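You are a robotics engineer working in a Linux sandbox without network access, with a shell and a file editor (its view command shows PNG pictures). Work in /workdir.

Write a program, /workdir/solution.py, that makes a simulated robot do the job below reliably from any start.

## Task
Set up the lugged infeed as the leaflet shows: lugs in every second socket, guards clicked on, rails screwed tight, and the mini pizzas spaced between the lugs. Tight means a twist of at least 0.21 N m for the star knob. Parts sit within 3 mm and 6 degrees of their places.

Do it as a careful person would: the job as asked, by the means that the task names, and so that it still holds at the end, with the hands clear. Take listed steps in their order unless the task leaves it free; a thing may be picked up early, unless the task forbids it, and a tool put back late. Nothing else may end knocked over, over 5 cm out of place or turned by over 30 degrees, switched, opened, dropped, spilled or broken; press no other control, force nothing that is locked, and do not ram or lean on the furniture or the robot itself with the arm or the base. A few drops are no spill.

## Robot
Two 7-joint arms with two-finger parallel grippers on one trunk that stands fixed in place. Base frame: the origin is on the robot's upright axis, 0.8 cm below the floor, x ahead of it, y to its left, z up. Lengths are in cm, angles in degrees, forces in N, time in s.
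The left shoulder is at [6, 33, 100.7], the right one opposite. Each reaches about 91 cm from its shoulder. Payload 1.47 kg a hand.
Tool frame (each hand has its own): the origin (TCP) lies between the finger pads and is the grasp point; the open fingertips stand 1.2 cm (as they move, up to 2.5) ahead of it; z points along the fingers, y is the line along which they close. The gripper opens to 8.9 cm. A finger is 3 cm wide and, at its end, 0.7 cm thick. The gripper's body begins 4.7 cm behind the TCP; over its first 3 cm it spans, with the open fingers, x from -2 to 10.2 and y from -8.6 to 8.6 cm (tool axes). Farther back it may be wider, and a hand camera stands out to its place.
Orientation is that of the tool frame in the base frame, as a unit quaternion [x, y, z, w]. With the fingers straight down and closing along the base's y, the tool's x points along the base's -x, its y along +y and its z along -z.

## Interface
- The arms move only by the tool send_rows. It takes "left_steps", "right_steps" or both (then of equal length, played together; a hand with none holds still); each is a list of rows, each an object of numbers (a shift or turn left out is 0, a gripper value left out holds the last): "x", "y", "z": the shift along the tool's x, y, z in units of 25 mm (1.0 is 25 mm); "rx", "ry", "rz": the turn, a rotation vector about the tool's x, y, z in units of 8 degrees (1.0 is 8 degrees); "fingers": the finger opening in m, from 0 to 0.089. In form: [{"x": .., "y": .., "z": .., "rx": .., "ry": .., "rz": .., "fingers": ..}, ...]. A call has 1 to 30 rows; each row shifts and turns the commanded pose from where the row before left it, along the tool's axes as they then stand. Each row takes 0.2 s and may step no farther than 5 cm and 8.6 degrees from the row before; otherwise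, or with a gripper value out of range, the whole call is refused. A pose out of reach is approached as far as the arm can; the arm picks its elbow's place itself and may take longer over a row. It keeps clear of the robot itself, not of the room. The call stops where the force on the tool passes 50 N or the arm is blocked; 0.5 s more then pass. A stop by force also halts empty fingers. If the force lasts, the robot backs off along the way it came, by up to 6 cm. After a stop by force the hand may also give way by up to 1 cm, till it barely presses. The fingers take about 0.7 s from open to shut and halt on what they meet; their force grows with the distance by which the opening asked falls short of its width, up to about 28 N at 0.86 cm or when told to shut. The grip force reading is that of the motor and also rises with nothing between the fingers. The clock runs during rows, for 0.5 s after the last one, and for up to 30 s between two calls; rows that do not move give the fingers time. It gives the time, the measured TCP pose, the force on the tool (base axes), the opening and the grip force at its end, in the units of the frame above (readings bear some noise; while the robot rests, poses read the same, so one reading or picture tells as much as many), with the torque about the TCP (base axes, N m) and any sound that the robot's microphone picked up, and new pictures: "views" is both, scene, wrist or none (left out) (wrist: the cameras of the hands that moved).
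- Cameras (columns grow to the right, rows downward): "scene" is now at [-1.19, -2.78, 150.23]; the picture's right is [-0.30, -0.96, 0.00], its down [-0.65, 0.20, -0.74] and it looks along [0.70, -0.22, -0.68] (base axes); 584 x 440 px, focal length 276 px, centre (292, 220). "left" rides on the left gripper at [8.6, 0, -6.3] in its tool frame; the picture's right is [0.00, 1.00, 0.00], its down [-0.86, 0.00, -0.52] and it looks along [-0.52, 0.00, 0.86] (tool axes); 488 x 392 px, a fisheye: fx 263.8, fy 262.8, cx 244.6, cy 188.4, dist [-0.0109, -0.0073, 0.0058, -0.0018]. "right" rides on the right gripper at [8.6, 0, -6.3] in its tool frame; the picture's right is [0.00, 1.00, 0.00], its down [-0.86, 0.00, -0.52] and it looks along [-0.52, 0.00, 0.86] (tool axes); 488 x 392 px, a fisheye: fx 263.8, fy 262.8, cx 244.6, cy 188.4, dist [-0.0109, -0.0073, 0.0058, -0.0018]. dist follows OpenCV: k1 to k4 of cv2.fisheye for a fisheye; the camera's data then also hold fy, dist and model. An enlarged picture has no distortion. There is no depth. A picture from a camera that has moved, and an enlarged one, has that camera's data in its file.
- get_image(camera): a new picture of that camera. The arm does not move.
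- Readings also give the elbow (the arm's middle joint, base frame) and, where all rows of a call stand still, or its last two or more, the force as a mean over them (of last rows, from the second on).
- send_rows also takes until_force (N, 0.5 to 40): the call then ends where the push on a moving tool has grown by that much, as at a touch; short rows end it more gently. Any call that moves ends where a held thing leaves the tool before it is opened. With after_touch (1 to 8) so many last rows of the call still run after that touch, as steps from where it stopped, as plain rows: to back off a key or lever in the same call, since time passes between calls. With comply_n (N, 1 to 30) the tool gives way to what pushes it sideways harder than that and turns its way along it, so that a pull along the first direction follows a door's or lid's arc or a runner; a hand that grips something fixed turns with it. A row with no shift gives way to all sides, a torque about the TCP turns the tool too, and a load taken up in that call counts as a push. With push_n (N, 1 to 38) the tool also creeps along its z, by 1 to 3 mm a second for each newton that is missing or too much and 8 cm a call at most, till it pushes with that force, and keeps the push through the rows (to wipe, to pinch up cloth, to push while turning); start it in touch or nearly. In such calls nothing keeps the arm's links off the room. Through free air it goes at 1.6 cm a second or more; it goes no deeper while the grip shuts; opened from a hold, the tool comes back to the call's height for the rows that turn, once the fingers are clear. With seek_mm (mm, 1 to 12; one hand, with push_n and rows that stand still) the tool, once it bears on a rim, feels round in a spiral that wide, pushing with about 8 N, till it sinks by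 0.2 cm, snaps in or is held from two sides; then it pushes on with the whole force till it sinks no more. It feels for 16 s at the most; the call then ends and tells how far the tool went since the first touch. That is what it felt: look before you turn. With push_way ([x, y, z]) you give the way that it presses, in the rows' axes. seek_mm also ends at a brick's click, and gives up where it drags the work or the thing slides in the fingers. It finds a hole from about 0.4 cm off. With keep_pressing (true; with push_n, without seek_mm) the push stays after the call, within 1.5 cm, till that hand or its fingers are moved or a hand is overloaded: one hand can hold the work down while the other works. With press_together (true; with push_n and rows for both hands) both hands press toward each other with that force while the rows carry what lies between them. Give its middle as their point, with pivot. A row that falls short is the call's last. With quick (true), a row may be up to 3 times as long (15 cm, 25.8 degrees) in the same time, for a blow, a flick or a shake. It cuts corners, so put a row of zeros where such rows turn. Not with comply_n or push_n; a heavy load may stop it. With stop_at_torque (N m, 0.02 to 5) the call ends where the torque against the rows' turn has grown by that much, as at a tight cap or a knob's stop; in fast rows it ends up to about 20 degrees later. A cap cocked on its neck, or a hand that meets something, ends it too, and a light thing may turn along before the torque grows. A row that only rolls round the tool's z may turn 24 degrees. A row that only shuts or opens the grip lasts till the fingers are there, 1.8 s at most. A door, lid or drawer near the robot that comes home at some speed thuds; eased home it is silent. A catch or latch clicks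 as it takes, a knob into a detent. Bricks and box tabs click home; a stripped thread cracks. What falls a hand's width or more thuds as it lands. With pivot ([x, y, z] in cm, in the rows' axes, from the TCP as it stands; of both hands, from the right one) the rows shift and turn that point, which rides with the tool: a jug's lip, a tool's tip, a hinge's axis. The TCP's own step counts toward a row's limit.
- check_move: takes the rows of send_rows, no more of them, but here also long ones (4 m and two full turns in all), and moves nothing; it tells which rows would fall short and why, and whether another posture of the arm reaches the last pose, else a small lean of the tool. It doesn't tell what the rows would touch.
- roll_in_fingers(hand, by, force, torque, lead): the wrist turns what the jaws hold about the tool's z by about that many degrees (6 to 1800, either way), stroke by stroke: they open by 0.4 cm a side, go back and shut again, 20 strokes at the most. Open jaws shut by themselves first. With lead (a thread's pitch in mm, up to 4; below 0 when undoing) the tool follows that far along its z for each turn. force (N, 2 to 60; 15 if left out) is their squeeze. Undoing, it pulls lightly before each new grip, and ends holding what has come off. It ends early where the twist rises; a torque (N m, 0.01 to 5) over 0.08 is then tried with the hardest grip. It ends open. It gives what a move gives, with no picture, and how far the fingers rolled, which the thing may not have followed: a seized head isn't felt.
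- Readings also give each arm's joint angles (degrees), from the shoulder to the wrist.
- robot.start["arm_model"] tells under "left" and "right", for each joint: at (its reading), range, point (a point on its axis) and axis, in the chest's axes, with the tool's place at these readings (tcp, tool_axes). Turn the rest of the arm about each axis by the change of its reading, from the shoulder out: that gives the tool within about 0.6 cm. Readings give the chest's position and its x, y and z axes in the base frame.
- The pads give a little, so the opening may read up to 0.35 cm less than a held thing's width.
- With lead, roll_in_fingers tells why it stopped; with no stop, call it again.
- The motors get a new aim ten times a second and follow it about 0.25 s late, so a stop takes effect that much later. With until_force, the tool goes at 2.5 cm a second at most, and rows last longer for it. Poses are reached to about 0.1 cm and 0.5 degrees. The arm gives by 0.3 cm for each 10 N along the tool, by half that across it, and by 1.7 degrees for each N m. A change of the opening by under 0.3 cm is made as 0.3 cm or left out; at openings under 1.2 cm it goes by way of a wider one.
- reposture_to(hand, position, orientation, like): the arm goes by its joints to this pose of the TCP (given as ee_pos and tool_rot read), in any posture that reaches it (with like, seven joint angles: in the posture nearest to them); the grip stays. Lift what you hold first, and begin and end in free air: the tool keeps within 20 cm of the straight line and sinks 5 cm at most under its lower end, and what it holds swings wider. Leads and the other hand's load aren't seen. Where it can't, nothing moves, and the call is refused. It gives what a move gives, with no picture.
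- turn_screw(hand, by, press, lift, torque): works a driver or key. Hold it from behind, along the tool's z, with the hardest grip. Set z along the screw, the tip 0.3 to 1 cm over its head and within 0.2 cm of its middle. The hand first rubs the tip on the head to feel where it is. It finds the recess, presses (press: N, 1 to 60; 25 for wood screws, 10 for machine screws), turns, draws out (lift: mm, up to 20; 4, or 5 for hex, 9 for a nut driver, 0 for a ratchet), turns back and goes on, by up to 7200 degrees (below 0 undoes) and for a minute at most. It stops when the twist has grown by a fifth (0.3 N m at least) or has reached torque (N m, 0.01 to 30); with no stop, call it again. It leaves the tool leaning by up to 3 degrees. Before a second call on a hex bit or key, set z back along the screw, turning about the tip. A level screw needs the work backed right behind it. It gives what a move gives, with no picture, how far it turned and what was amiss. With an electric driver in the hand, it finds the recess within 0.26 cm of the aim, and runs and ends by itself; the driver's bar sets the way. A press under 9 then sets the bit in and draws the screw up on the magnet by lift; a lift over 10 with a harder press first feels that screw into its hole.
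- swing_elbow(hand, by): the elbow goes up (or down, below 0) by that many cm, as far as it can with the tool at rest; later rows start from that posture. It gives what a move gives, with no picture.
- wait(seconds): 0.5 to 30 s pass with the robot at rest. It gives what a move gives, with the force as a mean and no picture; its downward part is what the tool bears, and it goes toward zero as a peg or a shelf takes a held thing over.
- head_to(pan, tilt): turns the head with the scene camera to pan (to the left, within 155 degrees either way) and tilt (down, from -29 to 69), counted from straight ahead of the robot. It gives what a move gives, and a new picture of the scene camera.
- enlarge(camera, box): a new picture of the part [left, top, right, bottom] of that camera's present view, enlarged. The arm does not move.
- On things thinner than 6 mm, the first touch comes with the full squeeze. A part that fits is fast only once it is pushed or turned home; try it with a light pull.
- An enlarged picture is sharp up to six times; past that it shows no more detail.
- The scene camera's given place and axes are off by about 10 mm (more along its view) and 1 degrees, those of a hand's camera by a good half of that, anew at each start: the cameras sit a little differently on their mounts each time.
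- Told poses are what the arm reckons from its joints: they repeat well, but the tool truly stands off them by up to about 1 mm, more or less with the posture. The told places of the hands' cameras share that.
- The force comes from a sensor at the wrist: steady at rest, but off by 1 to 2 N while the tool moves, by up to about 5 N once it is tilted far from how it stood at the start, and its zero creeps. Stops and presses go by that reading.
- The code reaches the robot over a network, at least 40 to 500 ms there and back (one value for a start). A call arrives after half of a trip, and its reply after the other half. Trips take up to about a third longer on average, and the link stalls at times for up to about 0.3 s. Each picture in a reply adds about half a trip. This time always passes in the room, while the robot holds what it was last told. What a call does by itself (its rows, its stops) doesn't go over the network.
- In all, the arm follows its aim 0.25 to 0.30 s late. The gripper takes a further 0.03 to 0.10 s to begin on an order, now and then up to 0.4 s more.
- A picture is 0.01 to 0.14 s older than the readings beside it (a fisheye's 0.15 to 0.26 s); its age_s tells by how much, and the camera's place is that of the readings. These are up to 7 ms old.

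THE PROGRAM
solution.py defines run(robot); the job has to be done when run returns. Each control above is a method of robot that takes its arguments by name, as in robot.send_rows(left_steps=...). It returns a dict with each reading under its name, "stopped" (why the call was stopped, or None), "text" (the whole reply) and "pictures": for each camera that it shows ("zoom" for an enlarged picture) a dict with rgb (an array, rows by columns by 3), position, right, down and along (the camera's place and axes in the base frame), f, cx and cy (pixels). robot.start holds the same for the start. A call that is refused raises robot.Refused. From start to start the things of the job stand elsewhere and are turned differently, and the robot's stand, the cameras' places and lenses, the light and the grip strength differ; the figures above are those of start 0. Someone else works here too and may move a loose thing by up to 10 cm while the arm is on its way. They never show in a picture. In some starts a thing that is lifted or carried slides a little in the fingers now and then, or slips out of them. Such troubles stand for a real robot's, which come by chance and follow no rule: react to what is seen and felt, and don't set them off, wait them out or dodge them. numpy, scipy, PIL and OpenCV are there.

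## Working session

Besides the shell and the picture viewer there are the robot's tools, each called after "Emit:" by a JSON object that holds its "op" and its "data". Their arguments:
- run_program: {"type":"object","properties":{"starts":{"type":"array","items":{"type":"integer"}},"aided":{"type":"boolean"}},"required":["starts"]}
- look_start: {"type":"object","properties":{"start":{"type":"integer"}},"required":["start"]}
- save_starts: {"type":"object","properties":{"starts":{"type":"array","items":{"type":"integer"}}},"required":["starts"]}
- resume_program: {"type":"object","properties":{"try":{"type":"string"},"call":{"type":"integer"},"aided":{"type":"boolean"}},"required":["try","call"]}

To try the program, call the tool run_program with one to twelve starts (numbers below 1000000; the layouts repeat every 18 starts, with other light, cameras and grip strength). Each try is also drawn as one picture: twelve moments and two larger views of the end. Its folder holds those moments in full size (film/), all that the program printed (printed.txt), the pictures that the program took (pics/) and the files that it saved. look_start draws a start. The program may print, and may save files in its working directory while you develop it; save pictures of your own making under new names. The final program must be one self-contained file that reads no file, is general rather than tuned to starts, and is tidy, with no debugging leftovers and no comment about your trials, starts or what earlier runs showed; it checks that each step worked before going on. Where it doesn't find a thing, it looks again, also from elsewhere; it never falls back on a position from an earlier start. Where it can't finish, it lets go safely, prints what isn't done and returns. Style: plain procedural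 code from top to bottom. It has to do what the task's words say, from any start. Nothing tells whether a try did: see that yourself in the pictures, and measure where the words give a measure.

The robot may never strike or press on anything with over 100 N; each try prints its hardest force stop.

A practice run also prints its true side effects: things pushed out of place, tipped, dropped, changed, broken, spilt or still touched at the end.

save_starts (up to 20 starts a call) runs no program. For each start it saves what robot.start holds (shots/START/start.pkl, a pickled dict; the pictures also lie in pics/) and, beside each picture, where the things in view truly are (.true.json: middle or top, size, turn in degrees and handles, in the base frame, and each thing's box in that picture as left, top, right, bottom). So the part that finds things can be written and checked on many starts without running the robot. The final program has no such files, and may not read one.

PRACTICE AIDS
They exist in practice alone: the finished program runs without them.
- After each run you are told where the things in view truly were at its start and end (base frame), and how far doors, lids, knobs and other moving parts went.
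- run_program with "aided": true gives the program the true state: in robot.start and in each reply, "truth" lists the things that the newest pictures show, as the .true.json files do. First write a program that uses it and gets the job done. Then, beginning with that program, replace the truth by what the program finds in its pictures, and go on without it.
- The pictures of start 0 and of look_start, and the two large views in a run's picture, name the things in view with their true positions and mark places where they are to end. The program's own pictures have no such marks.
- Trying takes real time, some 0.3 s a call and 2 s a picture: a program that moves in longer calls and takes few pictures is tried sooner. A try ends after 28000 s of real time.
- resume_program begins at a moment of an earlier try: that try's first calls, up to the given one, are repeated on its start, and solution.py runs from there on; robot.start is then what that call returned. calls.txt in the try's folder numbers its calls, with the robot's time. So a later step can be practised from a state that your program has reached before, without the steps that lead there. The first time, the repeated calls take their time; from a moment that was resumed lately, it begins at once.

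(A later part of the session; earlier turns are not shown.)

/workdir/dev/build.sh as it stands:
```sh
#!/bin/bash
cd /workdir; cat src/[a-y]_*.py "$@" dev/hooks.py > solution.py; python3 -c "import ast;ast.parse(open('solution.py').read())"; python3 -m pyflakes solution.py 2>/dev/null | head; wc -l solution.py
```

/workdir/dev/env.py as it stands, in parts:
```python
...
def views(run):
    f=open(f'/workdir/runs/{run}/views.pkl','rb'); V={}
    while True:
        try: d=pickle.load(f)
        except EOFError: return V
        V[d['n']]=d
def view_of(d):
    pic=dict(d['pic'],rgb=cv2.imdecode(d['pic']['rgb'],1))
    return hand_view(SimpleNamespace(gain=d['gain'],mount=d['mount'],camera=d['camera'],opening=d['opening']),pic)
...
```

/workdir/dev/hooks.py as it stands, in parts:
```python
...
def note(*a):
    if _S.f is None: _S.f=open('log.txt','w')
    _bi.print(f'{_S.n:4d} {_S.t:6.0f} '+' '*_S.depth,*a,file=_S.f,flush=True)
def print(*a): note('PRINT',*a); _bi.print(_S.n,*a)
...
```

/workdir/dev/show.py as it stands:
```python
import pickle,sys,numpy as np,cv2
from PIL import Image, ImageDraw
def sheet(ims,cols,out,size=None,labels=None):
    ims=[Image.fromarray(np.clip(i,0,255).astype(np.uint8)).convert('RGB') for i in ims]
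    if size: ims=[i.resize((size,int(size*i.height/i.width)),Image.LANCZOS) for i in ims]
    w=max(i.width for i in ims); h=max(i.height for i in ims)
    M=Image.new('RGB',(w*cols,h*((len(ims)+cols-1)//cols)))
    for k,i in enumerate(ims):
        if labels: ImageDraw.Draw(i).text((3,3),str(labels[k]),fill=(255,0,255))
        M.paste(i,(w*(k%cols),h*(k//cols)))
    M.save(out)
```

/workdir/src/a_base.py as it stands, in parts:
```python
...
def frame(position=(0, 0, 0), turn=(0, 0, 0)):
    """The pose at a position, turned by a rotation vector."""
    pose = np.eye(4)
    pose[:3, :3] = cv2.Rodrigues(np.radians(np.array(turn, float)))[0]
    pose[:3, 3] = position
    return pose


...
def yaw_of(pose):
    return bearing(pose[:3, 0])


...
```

```bash
cd /workdir && python3 dev/summ.py $(ls runs | grep ^015)
```

```text
== 015_start13
right  0.01[11, 2, 3, 3, 3, 3, 3, 3] [-0.05 -0.53  0.26] [ 0.04 -0.13 -0.24] (71.23,-5.57,78.01 y-94.6 t0.0) -94.58
left  0.01[11, 2, 3, 3, 3, 3, 3, 3] [-0.29  0.25 -0.65] [ 0.01 -0.25 -0.01] (71.27,-5.63,78.02 y-94.5 t0.0) -94.52
 L
78 fit . lug 25,0: [l16] q1.0 -0.00 q1.0 [r0] q1.0 0.00 q1.0
113 fit . lug 15,0: [l16] q1.0 -0.01 q1.0 [r0] q0.94 -0.01 q1.0
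150 fit . lug 5,0: [l22] q1.0 0.99 -0.01 q1.0
170 fit . lug -5,0: [l8] q1.0 -0.03 q1.0
185 fit . lug -15,0: [l0] q1.0 0.01 q1.0
202 fit . lug -25,0: [l0] q1.0 -0.01 q1.0 L L L L L
238 fit . guard 29,0: [r0] q1.0 0.12 0.18 snap q0.83
260 fit . guard -29,0: [l4] q0.5 <267 PRINT Trying again: the guard is not where it was.> L [l4] q0.5 <278 PRINT Trying again: the guard is not where it was.> L [l4] q0.48 <289 PRINT Trying again: the guard is not where it was.> L [l4] q0.51 <300 PRINT Trying again: the guard is not where it was.> L [l4] q0.5 <311 PRINT Trying again: the guard is not where it was.> L [l4] q0.5 <323 PRINT Trying again: the guard is not where it was.> L [l4] q0.49 <334 PRINT Trying again: the guard is not where it was.> L [l4] q0.48 <345 PRINT Trying again: the guard is not where it was.> L
    raise Unfinished(f"a {kind.name} could not be fitted")
<run_path>.Unfinished: a guard could not be fitted
== 015_start2
right  0.01[11, 3, 3, 3, 3, 3, 3, 3] [-0.33 -0.04  0.46] [ 0.04  0.62 -0.  ] (68.51,-0.28,77.87 y-86.7 t0.0) -86.74
left  0.01[11, 3, 3, 3, 3, 3, 3, 3] [-0.68  0.15  0.29] [-0.2  -0.34  0.73] (68.53,-0.39,77.73 y-86.9 t0.0) -86.9
 L
81 fit . lug 25,0: [l0] q0.99 -0.03 q1.0 [r0] q1.0 1.01 0.00 q1.0
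121 fit . lug 15,0: [l30] q1.0 <132 STOP stopped in row 20 (left hand): the held thing left the tool; the > <133 PRINT Trying again: the part is not in the fingers.> L [l30] q1.0 1.01 -0.03 q1.0
158 fit . lug 5,0: [l8] q1.0 <173 PRINT Trying again: the arm did not get there.> L [l8] q1.0 <197 PRINT Trying again: the arm did not get there.> L [l8] q1.0 <219 PRINT Trying again: the arm did not get there.> L L L L L L L L L L L L L L [none] <270 PRINT Trying again: no hand can get at the lug.> L L L L L L L L L L L L L L L L
    raise Unfinished(f"no loose {kind.name} was found")
<run_path>.Unfinished: no loose lug was found
== 015_start3
right  0.01[11, 3, 3, 3, 3, 3, 3, 3] [0.27 0.55 0.22] [-0.12  0.22  0.53] (67.01,-11.93,77.87 y-96.4 t0.0) -96.41
left  0.02[11, 2, 3, 3, 3, 3, 3, 3] [-0.21 -0.25  0.19] [-0.31 -0.09  0.27] (67.11,-11.97,77.85 y-96.6 t0.0) -96.55
 L
81 fit . lug 25,0: [l4] q0.98 1.10 -0.01 q1.0 [r0] q1.0 0.01 q1.0
118 fit . lug 15,0: [l4] q0.97 -0.00 q1.0 [r0] q1.0 0.02 q1.0
155 fit . lug 5,0: [l22] q1.0 -0.01 q1.0
172 fit . lug -5,0: [l8] q1.0 0.02 q1.0
187 fit . lug -15,0: [l0] q1.0 1.04 0.02 q1.0
207 fit . lug -25,0: [l0] q1.0 1.11 0.03 q1.0 L L L L L
245 fit . guard 29,0: [r0] q1.0 0.08 0.15 snap q0.98
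267 fit . guard -29,0: [l0] q1.0 0.14 0.32 snap q0.85
291 fit_rail . 0,4: L q1.0 [w right [0, 180, 0] r10] -0.11 -0.01 q0.99 [w right [0, 0, 0] r0] -0.08 0.05 q0.99
342 fit_rail . 0,-4: L q0.99 [w left [-19, 0, 0] r28] 0.00 <362 STOP stopped in row 9 (left hand): the held thing left the tool; the c> <363 PRINT Trying again: the part is not in the fingers.> L q0.99 [w left [-10, 0, 0] r32] -0.03 <384 PRINT Trying again: the part is not in the fingers.> L q1.0 [w left [-10, 0, 0] r34] -0.03 <406 STOP stopped in row 5 (left hand): the held thing left the tool; the c> <407 PRINT Trying again: the part is not in the fingers.> L q1.0 [w left [-10, 180, 0] r34] -0.01 <426 STOP stopped in row 5 (left hand): the held thing left the tool; the c> <427 PRINT Trying again: the part is not in the fingers.> L q1.0 []
    raise Unfinished("no hand can get at the rail")
<run_path>.Unfinished: no hand can get at the rail
== 015_start7
right  0.01[11, 3, 3, 3, 3, 3, 3, 3] [0.68 0.23 0.51] [-0.61  0.49 -0.33] (65.73,-10.84,77.80 y-92.7 t0.0) -92.74
left  0.02[11, 2, 3, 3, 3, 3, 3, 3] [-0.27  0.07  0.99] [-0.94 -1.27 -0.53] (65.81,-10.74,77.96 y-92.6 t0.0) -92.56
 L
78 fit . lug 25,0: [l0] q0.98 0.02 q1.0 [r0] q1.0 0.00 q1.0
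114 fit . lug 15,0: [l0] q1.0 0.03 q1.0 [r0] q1.0 -0.02 q1.0
151 fit . lug 5,0: [l22] q1.0 0.03 q1.0
168 fit . lug -5,0: [l4] q1.0 0.01 q1.0
183 fit . lug -15,0: [l0] q0.98 0.02 q1.0
198 fit . lug -25,0: [l0] q1.0 -0.00 q1.0 L L L L L
233 fit . guard 29,0: [r0] q0.99 -0.16 q0.99 [r0] q0.99 0.12 0.17 snap q0.98
271 fit . guard -29,0: [l0] q0.99 0.14 0.16 snap q0.93
297 fit_rail . 0,4: L q0.99 [w right [0, 0, 0] r10] -0.09 -0.05 q0.99 [w right [0, 0, 0] r0] -0.06 1.24 -0.04 q0.99
353 fit_rail . 0,-4: L q0.99 [w left [0, 0, 0] r24] -0.11 0.01 q0.99 [w right [0, 180, 0] r0] -0.04 0.08 q0.99
405 fit . knob 15,7: [r0] q0.94 0.42++++++++++++++++++ <478 STOP stopped in row 4 (right hand): the torque grew by the amount aske> T-0.03 <479 STOP stopped in row 3 (right hand): the torque grew by the amount aske> T-0.22 q0.98
483 fit . knob 15,-7: [r0] q0.99 0.28++++++++++++++++ <546 STOP stopped in row 30 (right hand): the torque grew by the amount ask> T-0.18 <547 STOP stopped in row 3 (right hand): the torque grew by the amount aske> T-0.06 q0.97
551 fit . knob -15,7: L L L L L [l16] q0.99 0.33++++++++++++++++++++++++++++++++++ <705 STOP stopped in row 15 (left hand): the torque grew by the amount aske> T-0.17 <706 STOP stopped in row 3 (left hand): the torque grew by the amount asked> T0.01 q0.98
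710 fit . knob -15,-7: L L L L L L [r8] q0.9 0.63++++++++++++++++ <807 STOP stopped in row 30 (right hand): the torque grew by the amount ask> T-0.12 <808 STOP stopped in row 3 (right hand): the torque grew by the amount aske> T-0.09 q0.95
812 fit . pizza -20,0: [r12] q0.99 -0.14 q0.99
828 fit . pizza -10,0: [r0] q0.97 -0.17 q0.92
844 fit . pizza 0,0: [r0] q1.0 -0.15 q0.92
860 fit . pizza 10,0: [r0] q0.95 -0.19 q0.94
880 fit . pizza 20,0: L [r0] q0.96 -0.14 q0.92
 902   1650  END cpu 28
```

```bash
cd /workdir && awk '($1>=412 && $1<=432) || ($1>=468 && $1<=483) || ($1>=543 && $1<=551)|| ($1>=702 && $1<=710)|| ($1>=805 && $1<=812)' runs/015_start7/log.txt | grep -v "parts\|> p\|STOP\|q 0\|now" | sed 's/J\[.*//' | cut -c1-170; sed -n '476,482p' runs/015_start7/calls.txt | cut -c1-250; ls runs/015_start7; cat runs/015_start7/printed.txt
```

```text
 413    692    close_on right 3.08 0  -> None at(-2.02,-14.98,-0.84 y106.1 t179.8) F[-0.6  -0.03 -0.1 ] T[-0.02 -0.07  0.  ] w3.07 g28.1 
 414    694   pick  -> (-0.02,0.00,3.86 y-180.0 t179.8) 
 416    698    travel right (71.55,-26.12,86.38 y87.3 t180.0) 6.72  -> None at(14.93,6.57,8.61 y179.8 t179.8) F[-0.5  -0.02 -0.6 ] T[-0.01 -0.07  0.01] w3.07 g28.2 
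 416    698    > screw_knob right leg[right c12 grasp(0.00,0.00,3.81 y180.0 t180.0) end(15.00,6.55,0.72 y0.0 t0.0) True 240] 
 420    703     lower right (71.55,-26.13,82.89 y87.3 t180.0)  -> 0.42 at(15.00,6.47,5.51 y179.7 t179.8) F[-1.22  0.34 -3.4 ] T[-0.02 -0.02  0.  ] w3.07 g28.4 
 422    707     twist right [ 71.55 -26.13  78.52] -240 23.90 stop_at_torque=0.12 -> True at(14.96,6.53,5.44 y-60.3 t179.8) F[-2.27 -0.61 -2.  ] T[0.04 0.24 0.04] w3.07 g
 424    711     twist right [ 71.55 -26.13  78.52] 240  -> True at(15.02,6.61,5.58 y-179.9 t179.5) F[-0.49 -0.32 -0.4 ] T[ 0.03 -0.08  0.01] w4.37 g0.0 
 426    713     close_on right 3.08  -> None at(15.10,6.47,5.53 y-179.8 t180.0) F[ 0.75 -3.07  0.3 ] T[ 0.05 -0.03  0.02] w3.07 g28.1 
 428    718     twist right [ 71.55 -26.13  78.52] -240 23.90 stop_at_torque=0.12 -> True at(14.90,6.60,5.44 y-59.7 t179.9) F[-3.04  0.86 -0.5 ] T[ 0.04  0.2  -0.03] w3.0
 431    725     twist right [ 71.55 -26.13  78.52] 240  -> True at(15.04,6.63,5.54 y-179.7 t179.9) F[-0.09 -0.2  -0.5 ] T[ 0.01 -0.01  0.  ] w4.37 g0.1 
 468    796     twist right [ 71.55 -26.13  78.52] 240  -> True at(15.07,6.53,4.79 y-179.7 t179.8) F[-0.17 -0.71 -0.7 ] T[ 0.09 -0.04  0.  ] w4.37 g0.1 
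 470    798     close_on right 3.08  -> None at(15.04,6.47,4.90 y180.0 t179.8) F[-0.06 -2.91 -0.1 ] T[ 0.02 -0.04  0.  ] w3.07 g27.8 
 472    806     twist right [ 71.55 -26.13  78.52] -240 8 stop_at_torque=0.12 -> True at(14.95,6.56,4.83 y-60.1 t179.7) F[-3.04 -1.25  0.9 ] T[ 0.04 -0.09  0.03] w3.07 g2
 474    810     twist right [ 71.55 -26.13  78.52] 240  -> True at(15.04,6.59,4.71 y-179.5 t179.9) F[-0.26 -0.81 -0.8 ] T[ 0.11 -0.04  0.02] w4.37 g0.1 
 476    813     close_on right 3.08  -> None at(15.04,6.49,4.78 y-179.5 t179.8) F[ 0.19 -4.    0.  ] T[ 0.09 -0.02  0.  ] w3.07 g27.7 
 478    815     twist right [ 71.55 -26.13  78.52] -240 8 stop_at_torque=0.12 -> False at(15.04,6.47,4.78 y167.6 t179.9) F[-0.48  1.68 -0.9 ] T[-0.37  0.11 -0.03] w3.07 g
 479    816     twist right [ 71.55 -26.13  78.52] -40 2 stop_at_torque=0.20 -> False at(15.04,6.47,4.77 y166.5 t179.8) F[-0.68 -0.33 -1.  ] T[ 0.47  0.02 -0.22] w3.07 g2
 482    820    let_go right 4.38  -> None at(15.04,6.45,8.79 y166.6 t179.8) F[-0.08 -0.4  -0.7 ] T[ 0.05 -0.02  0.01] w4.37 g0.0 
 483    820   inspect right knob(15.00,6.55,0.72 y-13.4 t0.0)  -> True 
 483    820       true [-11.4  -11.58  -3.3 ] 259.7 0
 483    820  > fit . knob (15.00,-6.55,0.72 y0.0 t0.0) 
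 483    820   route . knob(-29.71,-15.51,-4.70 y76.1 t0.0) (15.00,-6.55,0.72 y0.0 t0.0)  -> leg[right c11 grasp(0.00,0.00,3.81 y60.0 t180.0) end(15.00,-6.55,0.72 y120.0 t
 544    937     close_on right 3.08  -> None at(15.01,-6.53,4.78 y180.0 t179.8) F[-0.15  0.99  0.6 ] T[ 0.07 -0.03  0.01] w3.07 g27.5 
 546    945     twist right [ 58.47 -25.51  78.52] -240 8 stop_at_torque=0.12 -> False at(14.97,-6.50,4.70 y-57.6 t179.8) F[-0.68  1.67 -0.3 ] T[ 0.18 -0.34 -0.18] w3.07 
 547    946     twist right [ 58.47 -25.51  78.52] -40 2 stop_at_torque=0.20 -> False at(14.97,-6.51,4.70 y-58.7 t179.7) F[-1.49 -0.17 -0.6 ] T[ 0.42 -0.38 -0.06] w3.07 g
 550    950    let_go right 4.38  -> None at(14.97,-6.48,8.68 y-58.3 t179.8) F[-0.18 -0.51 -0.9 ] T[ 0.07 -0.03  0.  ] w4.37 g0.1 
 551    950   inspect right knob(15.00,-6.55,0.72 y-118.3 t0.0)  -> True 
 551    950       true [-11.4  -11.58  -3.3 ] 259.7 0
 551    950  > fit . knob (-15.00,6.55,0.72 y0.0 t0.0) 
 703   1246     close_on left 3.08  -> None at(-14.91,6.33,5.01 y119.9 t164.1) F[-0.29 -0.21  0.4 ] T[-0.06 -0.    0.02] w3.13 g28.0 
 705   1250     twist left [73.02  3.95 78.68] -120 8 stop_at_torque=0.12 -> False at(-15.19,6.45,4.95 y10.7 t163.8) F[-0.09 -0.3   2.6 ] T[ 0.    0.   -0.17] w3.13 g28.3
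 706   1252     twist left [73.02  3.95 78.68] -40 2 stop_at_torque=0.20 -> False at(-15.19,6.46,4.94 y6.8 t163.8) F[1.07 0.75 0.3 ] T[ 0.4  -0.08  0.01] w3.13 g28.0 
 709   1256    let_go left 4.38  -> None at(-16.34,6.32,8.70 y7.1 t163.7) F[0.59 0.33 0.2 ] T[-0.06  0.08 -0.01] w4.37 g0.0 
 710   1256   inspect left knob(-15.00,6.55,0.72 y127.1 t0.0)  -> True 
 710   1256       true [-15.04   6.42   2.04] -81.4 0
 710   1256  > fit . knob (-15.00,-6.55,0.72 y0.0 t0.0) 
 805   1480     close_on right 3.08  -> None at(-14.91,-6.45,5.25 y-149.7 t171.9) F[-0.56 -0.93  0.1 ] T[ 0.13 -0.06  0.  ] w3.07 g28.6 
 807   1488     twist right [59.9   4.46 78.52] -240 8 stop_at_torque=0.12 -> False at(-15.14,-6.45,5.19 y-29.2 t172.1) F[-0.6   0.07  0.7 ] T[ 0.49 -0.06 -0.12] w3.07 g2
 808   1490     twist right [59.9   4.46 78.52] -40 2 stop_at_torque=0.20 -> False at(-15.14,-6.44,5.18 y-32.5 t172.1) F[-0.65  1.07 -0.4 ] T[-0.23  0.13 -0.09] w3.07 g27
 811   1494    let_go right 4.38  -> None at(-15.57,-6.14,9.11 y-32.3 t172.0) F[-0.75 -1.04 -0.2 ] T[ 0.14 -0.1   0.03] w4.37 g0.0 
 812   1494   inspect right knob(-15.00,-6.55,0.72 y147.8 t0.0)  -> True 
 812   1494       true [-15.16   6.46   2.2 ] -81.3 0
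 812   1494  SAVED 3
 812   1494  > fit . pizza (-20.00,0.00,0.30 y0.0 t0.0) pepperoni 
 812   1494   route . pizza(40.77,-12.26,-3.90 y-92.8 t0.0) (-20.00,0.00,0.30 y0.0 t0.0)  -> leg[right c47 grasp(0.14,-0.04,2.76 y165.0 t168.0) end(-20.00,0.00,0.30 y-75.
476 812.6 s send_rows
477 813.6 s send_rows
478 815.0 s send_rows
479 816.2 s send_rows
480 817.6 s send_rows
481 818.8 s send_rows
482 820.2 s send_rows
calls.txt
film
film.png
job0.pkl
job1.pkl
job2.pkl
job3.pkl
job4.pkl
log.txt
pics
printed.txt
solution.py
views.pkl
```

```bash
cd /workdir && awk '($1>=345 && $1<=410)' runs/015_start3/log.txt | grep -v "parts\|q 0\|go left\|travel" | sed 's/J\[.*//' | cut -c1-170; python3 - <<'EOF'
exec(open('/workdir/dev/env.py').read())
V=views('015_start13'); W=views('015_start2'); U=views('015_start3'); Z=views('015_start7')
print([n for n in W if 130<n<180],[n for n in U if 345<n<385])
print([t for t in Z[max(Z)]['truth'] if 'knob' in t['name']],[t for t in Z[710]['truth'] if 'knob' in t['name']])
ims=[view_of(V[267]).rgb,view_of(W[[n for n in W if n>133][0]]).rgb,view_of(U[[n for n in U if n>352][0]]).rgb,view_of(Z[483]).rgb]
sheet(ims,2,'/workdir/dev/o.png',520)
EOF
```

```text
 348    531   look_over . -24 17  -> None 
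 352    536   survey_rail left rail(-23.97,19.08,-4.70 y5.6 t0.0)  -> None 
 352    536       now rail(-23.93,19.04,-4.70 y5.6 t0.0)
 352    536       true [-23.87  17.08  -3.85] 5.6 0
 352    536   rail_route . rail(-23.93,19.04,-4.70 y5.6 t0.0) (0.00,-3.80,0.30 y0.0 t0.0)  -> rleg[w left [-19, 0, 0] r28 end(-35.93,15.20,-4.70 y0.0 t0.0)] 
 352    536   > pinch_rail left rail(-23.93,19.04,-4.70 y5.6 t0.0) . 
 359    550    lower left (87.83,28.65,76.38 y-90.9 t152.0) 3 0.60  -> 0.00 at(-42.73,16.00,-1.47 y5.6 t151.8) F[-0.7  -0.89  0.4 ] T[ 0.08 -0.09 -0.06] w2.61 g0.1 
 361    553    close_on left 1.40  -> None at(-42.71,16.07,-1.66 y5.7 t151.9) F[-0.73 -0.69  2.9 ] T[ 0.02 -0.12 -0.04] w1.52 g27.6 
 361    553   > drag_rail left rleg[w left [-19, 0, 0] r28 end(-35.93,15.20,-4.70 y0.0 t0.0)] 
 362    556    STOP stopped in row 9 (left hand): the held thing left the tool; the commanded pose is now the measured one
 363    557   PRINT Trying again: the part is not in the fingers.
 369    565   look_over . -23.93 19.04  -> None 
 372    568   survey_rail left rail(-26.87,19.11,-4.70 y2.6 t0.0)  -> None 
 372    568       now rail(-26.84,19.10,-4.70 y2.6 t0.0)
 372    568       true [-26.8   17.15  -3.85] 2.6 0
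 372    568   rail_route . rail(-26.84,19.10,-4.70 y2.6 t0.0) (0.00,-3.80,0.30 y0.0 t0.0)  -> rleg[w left [-10, 0, 0] r32 end(-36.84,15.20,-4.70 y0.0 t0.0)] 
 372    568   > pinch_rail left rail(-26.84,19.10,-4.70 y2.6 t0.0) . 
 381    584    lower left (88.38,22.59,76.41 y-94.0 t148.0) 3 0.60  -> -0.03 at(-36.73,17.18,-1.47 y2.7 t148.0) F[-0.83 -0.7   0.5 ] T[ 0.07 -0.09 -0.06] w2.57 g0.1 
 383    586    close_on left 1.40  -> None at(-36.86,17.34,-1.59 y2.5 t147.8) F[-1.59  0.72  1.8 ] T[ 0.04 -0.12  0.01] w1.48 g27.5 
 383    586   > drag_rail left rleg[w left [-10, 0, 0] r32 end(-36.84,15.20,-4.70 y0.0 t0.0)] 
 384    587   PRINT Trying again: the part is not in the fingers.
 390    596   look_over . -26.84 19.10  -> None 
 393    599   survey_rail left rail(-27.53,19.39,-4.70 y1.3 t0.0)  -> None 
 393    599       q 1.0
 393    599       now rail(-27.54,19.39,-4.70 y1.3 t0.0)
 393    599       true [-27.44  17.48  -3.85] 1.6 0
 393    599   rail_route . rail(-27.54,19.39,-4.70 y1.3 t0.0) (0.00,-3.80,0.30 y0.0 t0.0)  -> rleg[w left [-10, 0, 0] r34 end(-33.54,15.20,-4.70 y0.0 t0.0)] 
 393    599   > pinch_rail left rail(-27.54,19.39,-4.70 y1.3 t0.0) . 
 403    616    lower left (88.86,23.28,76.42 y-95.2 t146.0) 3 0.60  -> -0.03 at(-37.54,17.65,-1.46 y1.5 t146.1) F[-0.75 -0.49 -0.1 ] T[ 0.1  -0.08 -0.06] w2.61 g0.1 
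 405    618    close_on left 1.40  -> None at(-37.54,17.83,-1.66 y1.6 t146.3) F[-0.77 -0.29  1.6 ] T[0.04 0.07 0.02] w1.52 g27.7 
 405    618   > drag_rail left rleg[w left [-10, 0, 0] r34 end(-33.54,15.20,-4.70 y0.0 t0.0)] 
 406    620    STOP stopped in row 5 (left hand): the held thing left the tool; the commanded pose is now the measured one
 407    621   PRINT Trying again: the part is not in the fingers.
[139, 144, 158, 163] [348, 352, 357, 369, 372, 379]
[{'name': 'star knob', 'centre': [72.9, 4.0, 80.0], 'size': [3.1, 3.3, 2.7], 'yaw': -174.0, 'tilt': 0, 'foot_top_z': [78.7, 81.3]}] [{'name': 'star knob', 'centre': [72.9, 4.0, 80.0], 'size': [3.1, 3.3, 2.7], 'yaw': -174.0, 'tilt': 0, 'foot_top_z': [78.7, 81.3]}]
```

View /workdir/dev/o.png

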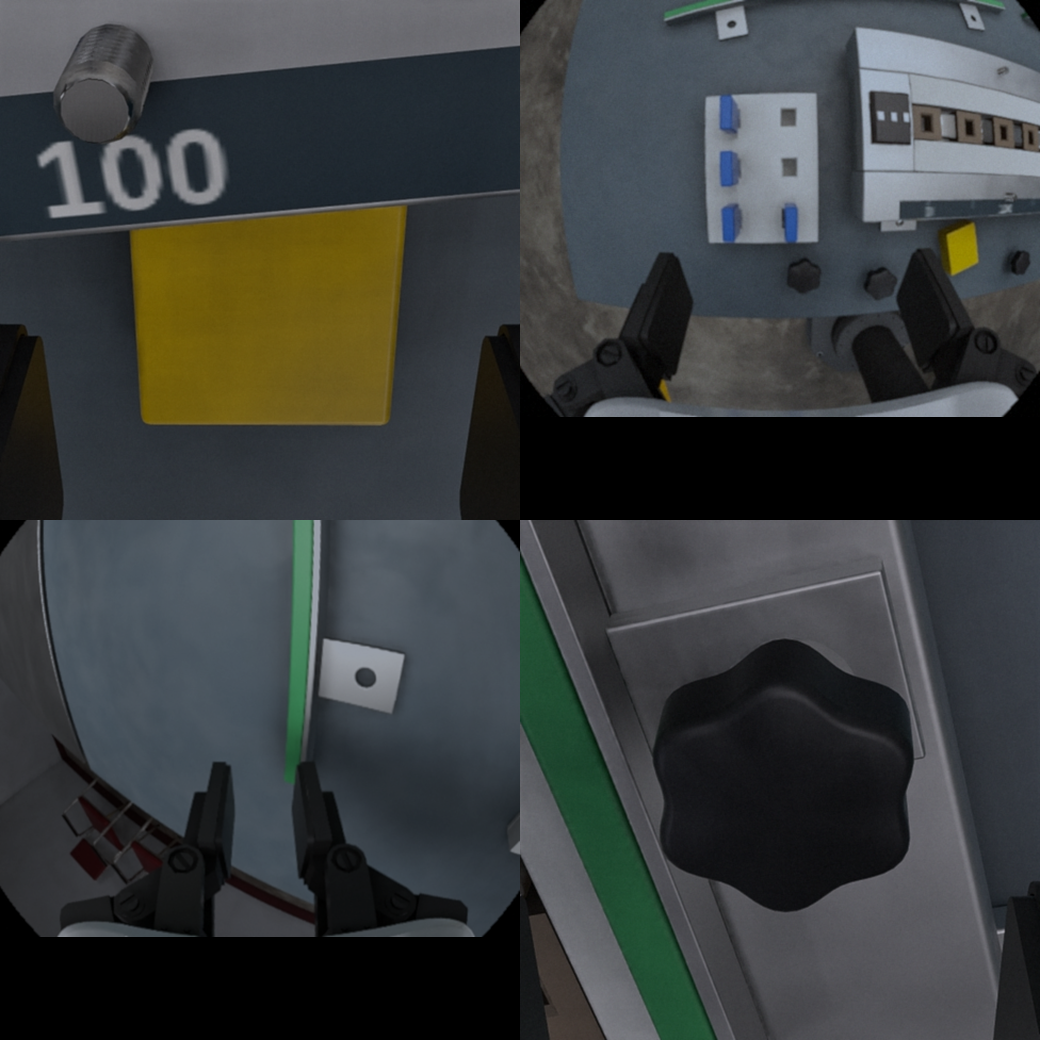

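```bash
cd /workdir && cat > dev/e9.py <<'EOF'
def run(robot):
    r=robot.start; y0=None
    def rd(r): return np.array(r['right_torque'])
    for k in range(34):
        step=1.0
        r=robot.send_rows(right_steps=[dict(rz=step/8),dict(x=0.0),dict(x=0.0)])
        y=yaw_of(frame((0,0,0),Rotation.from_quat(r['right_tool_rot']).as_rotvec(degrees=True))); y0=y0 or y
        T=[rd(r)]+[rd(robot.wait(seconds=0.5)) for _ in range(3)]
        note(k,round(y-y0,1),np.array(T)[:,2],np.abs(np.array(T)[:,:2]).max(),r['right_opening'])
    note(r['text'])
EOF
dev/build.sh dev/e9.py
```

```text
1371 solution.py
```

Emit:
{"op": "resume_program", "data": {"try": "015_start7", "call": 477}}

```text
start 7: the program ran to its end; ended at 989 s after 136 calls; force stops 0; side effects: lug knob is still touched; picture: runs/016_start7/film.png
truly, at the start (base frame, cm): pusher lug middle [59.2, 31.6, 76.1], turned -93.0 degrees; pusher lug middle [58.9, 26.6, 76.1], turned -93.0 degrees; pusher lug middle [63.7, 31.4, 76.1], turned -93.0 degrees; pusher lug middle [63.4, 26.4, 76.1], turned -93.0 degrees; pusher lug middle [68.2, 31.2, 76.1], turned -93.0 degrees; pusher lug middle [67.9, 26.2, 76.1], turned -93.0 degrees; guide rail middle [83.8, 17.0, 73.9], turned -100.0 degrees; guide rail middle [79.6, -34.5, 73.9], turned -87.0 degrees; pepperoni mini pizza middle [51.6, -50.8, 74.8], turned -86.0 degrees; spinach mini pizza middle [68.1, -57.7, 74.8], turned -36.0 degrees; pepperoni mini pizza middle [52.1, -58.8, 74.8], turned 14.0 degrees; spinach mini pizza middle [59.6, -50.3, 74.8], turned 64.0 degrees; pepperoni mini pizza middle [67.6, -49.7, 74.8], turned 114.0 degrees; sprocket guard middle [51.3, 8.2, 74.2], turned -98.0 degrees; sprocket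 guard middle [51.8, -26.7, 74.2], turned -102.0 degrees; star knob middle [54.7, 1.1, 74.5], turned 167.0 degrees
truly, at the end (base frame, cm): pusher lug middle [66.9, 14.2, 78.8], turned -92.0 degrees; pusher lug middle [65.5, -15.7, 78.8], turned -92.0 degrees; pusher lug middle [66.4, 4.2, 78.8], turned -93.0 degrees; pusher lug middle [65.1, -25.7, 78.8], turned -93.0 degrees; pusher lug middle [66.0, -5.7, 78.8], turned -92.0 degrees; pusher lug middle [64.5, -35.7, 78.8], turned -92.0 degrees; guide rail middle [60.1, -10.4, 78.9], turned -93.0 degrees; guide rail middle [71.3, -10.9, 78.9], turned 88.0 degrees; pepperoni mini pizza middle [51.6, -50.8, 74.8], turned -86.0 degrees; spinach mini pizza middle [68.1, -57.7, 74.8], turned -36.0 degrees; pepperoni mini pizza middle [52.1, -58.8, 74.8], turned 14.0 degrees; spinach mini pizza middle [59.6, -50.3, 74.8], turned 64.0 degrees; pepperoni mini pizza middle [67.6, -49.7, 74.8], turned 114.0 degrees; sprocket guard middle [67.1, 18.1, 79.2], turned -93.0 degrees; sprocket guard middle [64.4, -39.6, 79.2], turned -93.0 degrees; star knob middle [54.7, 1.1, 74.5], turned 167.0 degrees
```

```bash
cd /workdir && ls -t runs | head -1; cut -c12-150 runs/016*/log.txt | grep -v "^left"
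```

```text
016_start7
  0 0.0 [0.04 0.04 0.03 0.03] 0.08 3.07
  1 -1.0 [0.04 0.03 0.03 0.02] 0.1 3.07
  2 -1.9 [0.03 0.03 0.03 0.03] 0.2 3.07
  3 -2.9 [0.03 0.04 0.03 0.03] 0.07 3.07
  4 -4.0 [0.04 0.04 0.03 0.03] 0.08 3.07
  5 -4.9 [0.03 0.03 0.02 0.03] 0.22 3.07
  6 -6.1 [0.05 0.02 0.02 0.03] 0.12 3.07
  7 -7.1 [ 0.04  0.02 -0.04  0.  ] 0.28 3.07
  8 -8.0 [ 0.03 -0.01  0.05 -0.06] 0.37 3.07
  9 -8.9 [ 0.08  0.07 -0.01  0.07] 0.4 3.07
  10 -9.8 [ 0.11 -0.05  0.06  0.06] 0.53 3.07
  11 -11.1 [ 0.15  0.09  0.12 -0.02] 0.43 3.07
  12 -12.0 [ 0.11  0.   -0.04  0.14] 0.5 3.07
  13 -12.9 [ 0.2   0.04 -0.02  0.13] 0.44 3.07
  14 -13.8 [ 0.14 -0.02 -0.02 -0.04] 0.45 3.07
  15 -14.7 [ 0.06  0.04  0.05 -0.03] 0.36 3.07
  16 -15.7 [0.18 0.25 0.23 0.22] 0.51 3.07
  17 -16.7 [0.34 0.23 0.05 0.24] 0.46 3.07
  18 -17.8 [ 0.32  0.03 -0.02 -0.01] 0.5 3.07
  19 -18.5 [0.14 0.24 0.26 0.02] 0.46 3.07
  20 -19.9 [0.35 0.28 0.12 0.02] 0.48 3.07
  21 -20.6 [0.43 0.37 0.09 0.32] 0.39 3.07
  22 -21.5 [0.32 0.08 0.24 0.05] 0.44 3.07
  23 -22.6 [0.17 0.13 0.19 0.32] 0.47 3.13
  24 -23.4 [0.48 0.42 0.33 0.1 ] 0.36 3.13
  25 -24.7 [0.22 0.08 0.02 0.06] 0.38 3.13
  26 -25.3 [0.22 0.06 0.46 0.17] 0.41 3.13
  27 -26.5 [0.46 0.21 0.02 0.04] 0.44 3.13
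  28 -27.4 [0.57 0.56 0.36 0.08] 0.39 3.13
  29 -28.2 [0.48 0.23 0.2  0.42] 0.41 3.13
  30 -29.3 [0.41 0.04 0.42 0.3 ] 0.42 3.13
  31 -30.3 [0.27 0.58 0.03 0.31] 0.36 3.13
  32 -31.3 [0.49 0.21 0.54 0.  ] 0.42 3.13
  33 -32.2 [0.36 0.08 0.21 0.27] 0.44 3.13
  time: 985.3
: [40.7, 66.19, 100.68]
ot: [0.927, 0.374, 0.0, -0.001]
force: [0.0, -0.2, 0.2]
orce: [0.02, -0.22, 0.3]
: [0.04, 0.03, 0.01]
g: 2.57
orce: 0.0
angles: [-42.1, 0.7, -1.6, 109.5, -0.1, 69.8, 0.2]
 [10.1, 36.91, 129.89]
s: [71.44, -26.15, 82.41]
rot: [0.889, 0.458, 0.002, -0.004]
_force: [-4.7, -0.3, 0.0]
force: [-5.01, 0.26, -0.09]
e: [0.27, 0.3, 0.36]
ng: 3.13
force: 28.0
 angles: [7.7, 45.8, -2.8, 74.1, 2.9, 60.2, -50.2]
: [30.49, -30.0, 117.4]
s allow a turn about the tool's z of: [240.0, -140.0]
ion: [-0.01, -0.01, 100.71]
 [[1.0, 0.0, 0.0001], [0.0, 1.0, 0.0], [-0.0001, 0.0, 1.0]]
ilt: [-9.8, 50.3]
  END cpu 1
```

```bash
cd /workdir && cat > dev/e9.py <<'EOF'
def run(robot):
    r=robot.start; y0=None
    def rd(r): return np.array(r['right_torque'])
    for k in range(32):
        step=4.0
        r=robot.send_rows(right_steps=[dict(rz=step/16),dict(rz=step/16),dict(x=0.0)])
        y=yaw_of(frame((0,0,0),Rotation.from_quat(r['right_tool_rot']).as_rotvec(degrees=True))); y0=y0 or y
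        T=np.array([rd(robot.wait(seconds=0.5)) for _ in range(8)])
        note(k,round(y-y0-4,1),T[:,2].mean().round(2),T[:,2].min(),T[:,2].max(),np.abs(T[:,:2]).max(),r['right_opening'])
EOF
dev/build.sh dev/e9.py
```

```text
1370 solution.py
```

Emit:
{"op": "resume_program", "data": {"try": "015_start7", "call": 477}}

```text
start 7: the program ran to its end; ended at 1182 s after 288 calls; force stops 0; side effects: lug knob is still touched; picture: runs/017_start7/film.png
truly, at the start (base frame, cm): pusher lug middle [59.2, 31.6, 76.1], turned -93.0 degrees; pusher lug middle [58.9, 26.6, 76.1], turned -93.0 degrees; pusher lug middle [63.7, 31.4, 76.1], turned -93.0 degrees; pusher lug middle [63.4, 26.4, 76.1], turned -93.0 degrees; pusher lug middle [68.2, 31.2, 76.1], turned -93.0 degrees; pusher lug middle [67.9, 26.2, 76.1], turned -93.0 degrees; guide rail middle [83.8, 17.0, 73.9], turned -100.0 degrees; guide rail middle [79.6, -34.5, 73.9], turned -87.0 degrees; pepperoni mini pizza middle [51.6, -50.8, 74.8], turned -86.0 degrees; spinach mini pizza middle [68.1, -57.7, 74.8], turned -36.0 degrees; pepperoni mini pizza middle [52.1, -58.8, 74.8], turned 14.0 degrees; spinach mini pizza middle [59.6, -50.3, 74.8], turned 64.0 degrees; pepperoni mini pizza middle [67.6, -49.7, 74.8], turned 114.0 degrees; sprocket guard middle [51.3, 8.2, 74.2], turned -98.0 degrees; sprocket guard middle [51.8, -26.7, 74.2], turned -102.0 degrees; star knob middle [54.7, 1.1, 74.5], turned 167.0 degrees
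truly, at the end (base frame, cm): pusher lug middle [66.9, 14.2, 78.8], turned -92.0 degrees; pusher lug middle [65.5, -15.7, 78.8], turned -92.0 degrees; pusher lug middle [66.4, 4.2, 78.8], turned -93.0 degrees; pusher lug middle [65.1, -25.7, 78.8], turned -93.0 degrees; pusher lug middle [66.0, -5.7, 78.8], turned -92.0 degrees; pusher lug middle [64.5, -35.7, 78.8], turned -92.0 degrees; guide rail middle [60.1, -10.4, 78.9], turned -93.0 degrees; guide rail middle [71.3, -10.9, 78.9], turned 88.0 degrees; pepperoni mini pizza middle [51.6, -50.8, 74.8], turned -86.0 degrees; pepperoni mini pizza middle [52.1, -58.8, 74.8], turned 14.0 degrees; spinach mini pizza middle [59.6, -50.3, 74.8], turned 64.0 degrees; pepperoni mini pizza middle [67.6, -49.7, 74.8], turned 114.0 degrees; sprocket guard middle [67.1, 18.1, 79.2], turned -93.0 degrees; sprocket guard middle [64.4, -39.6, 79.2], turned -93.0 degrees; star knob middle [54.7, 1.1, 74.5], turned 167.0 degrees; star knob middle [71.5, -26.0, 80.0], turned 77.0 degrees
```

```bash
cd /workdir && cut -c12-150 runs/017*/log.txt
```

```text
  0 -4.0 0.03 0.02 0.04 0.07 3.07
  1 -7.8 0.01 -0.02 0.06 0.25 3.07
  2 -11.6 0.02 -0.07 0.11 0.49 3.07
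  3 -15.5 0.16 -0.02 0.23 0.48 3.07
  4 -19.7 0.09 -0.11 0.26 0.52 3.07
  5 -23.3 0.2 -0.07 0.44 0.35 3.07
  6 -27.3 0.17 -0.07 0.5 0.4 3.07
  7 -31.0 0.27 -0.03 0.5 0.37 3.13
  8 -35.1 0.31 0.09 0.5 0.41 3.13
  9 -39.0 0.21 -0.01 0.47 0.3 3.16
  10 -43.1 0.25 0.01 0.54 0.33 3.19
  11 -47.1 0.18 0.04 0.52 0.31 3.25
  12 -51.0 0.23 -0.01 0.51 0.38 3.29
  13 -55.4 0.15 -0.07 0.31 0.41 3.29
  14 -59.3 0.09 -0.18 0.33 0.38 3.29
  15 -63.1 0.03 -0.15 0.24 0.42 3.29
  16 -67.3 0.1 -0.1 0.33 0.35 3.25
  17 -71.1 0.34 0.11 0.53 0.37 3.29
  18 -75.2 0.14 -0.22 0.4 0.47 3.29
  19 -79.4 0.01 -0.29 0.45 0.44 3.29
  20 -83.4 -0.12 -0.29 0.25 0.42 3.29
  21 -87.9 -0.2 -0.39 0.23 0.32 3.25
  22 -91.9 -0.23 -0.46 0.12 0.51 3.19
  23 -96.1 -0.16 -0.38 0.17 0.53 3.13
  24 -99.2 0.25 -0.01 0.46 0.49 3.13
  25 -103.0 0.25 0.01 0.56 0.4 3.16
  26 -107.0 0.19 -0.01 0.29 0.46 3.19
  27 -111.6 0.28 0.01 0.39 0.43 3.25
  28 -115.3 0.14 -0.08 0.51 0.49 3.29
  29 -119.3 0.03 -0.16 0.31 0.47 3.29
  30 -123.3 -0.07 -0.3 0.33 0.46 3.29
  31 -127.7 -0.04 -0.28 0.25 0.5 3.29
  END cpu 1
```

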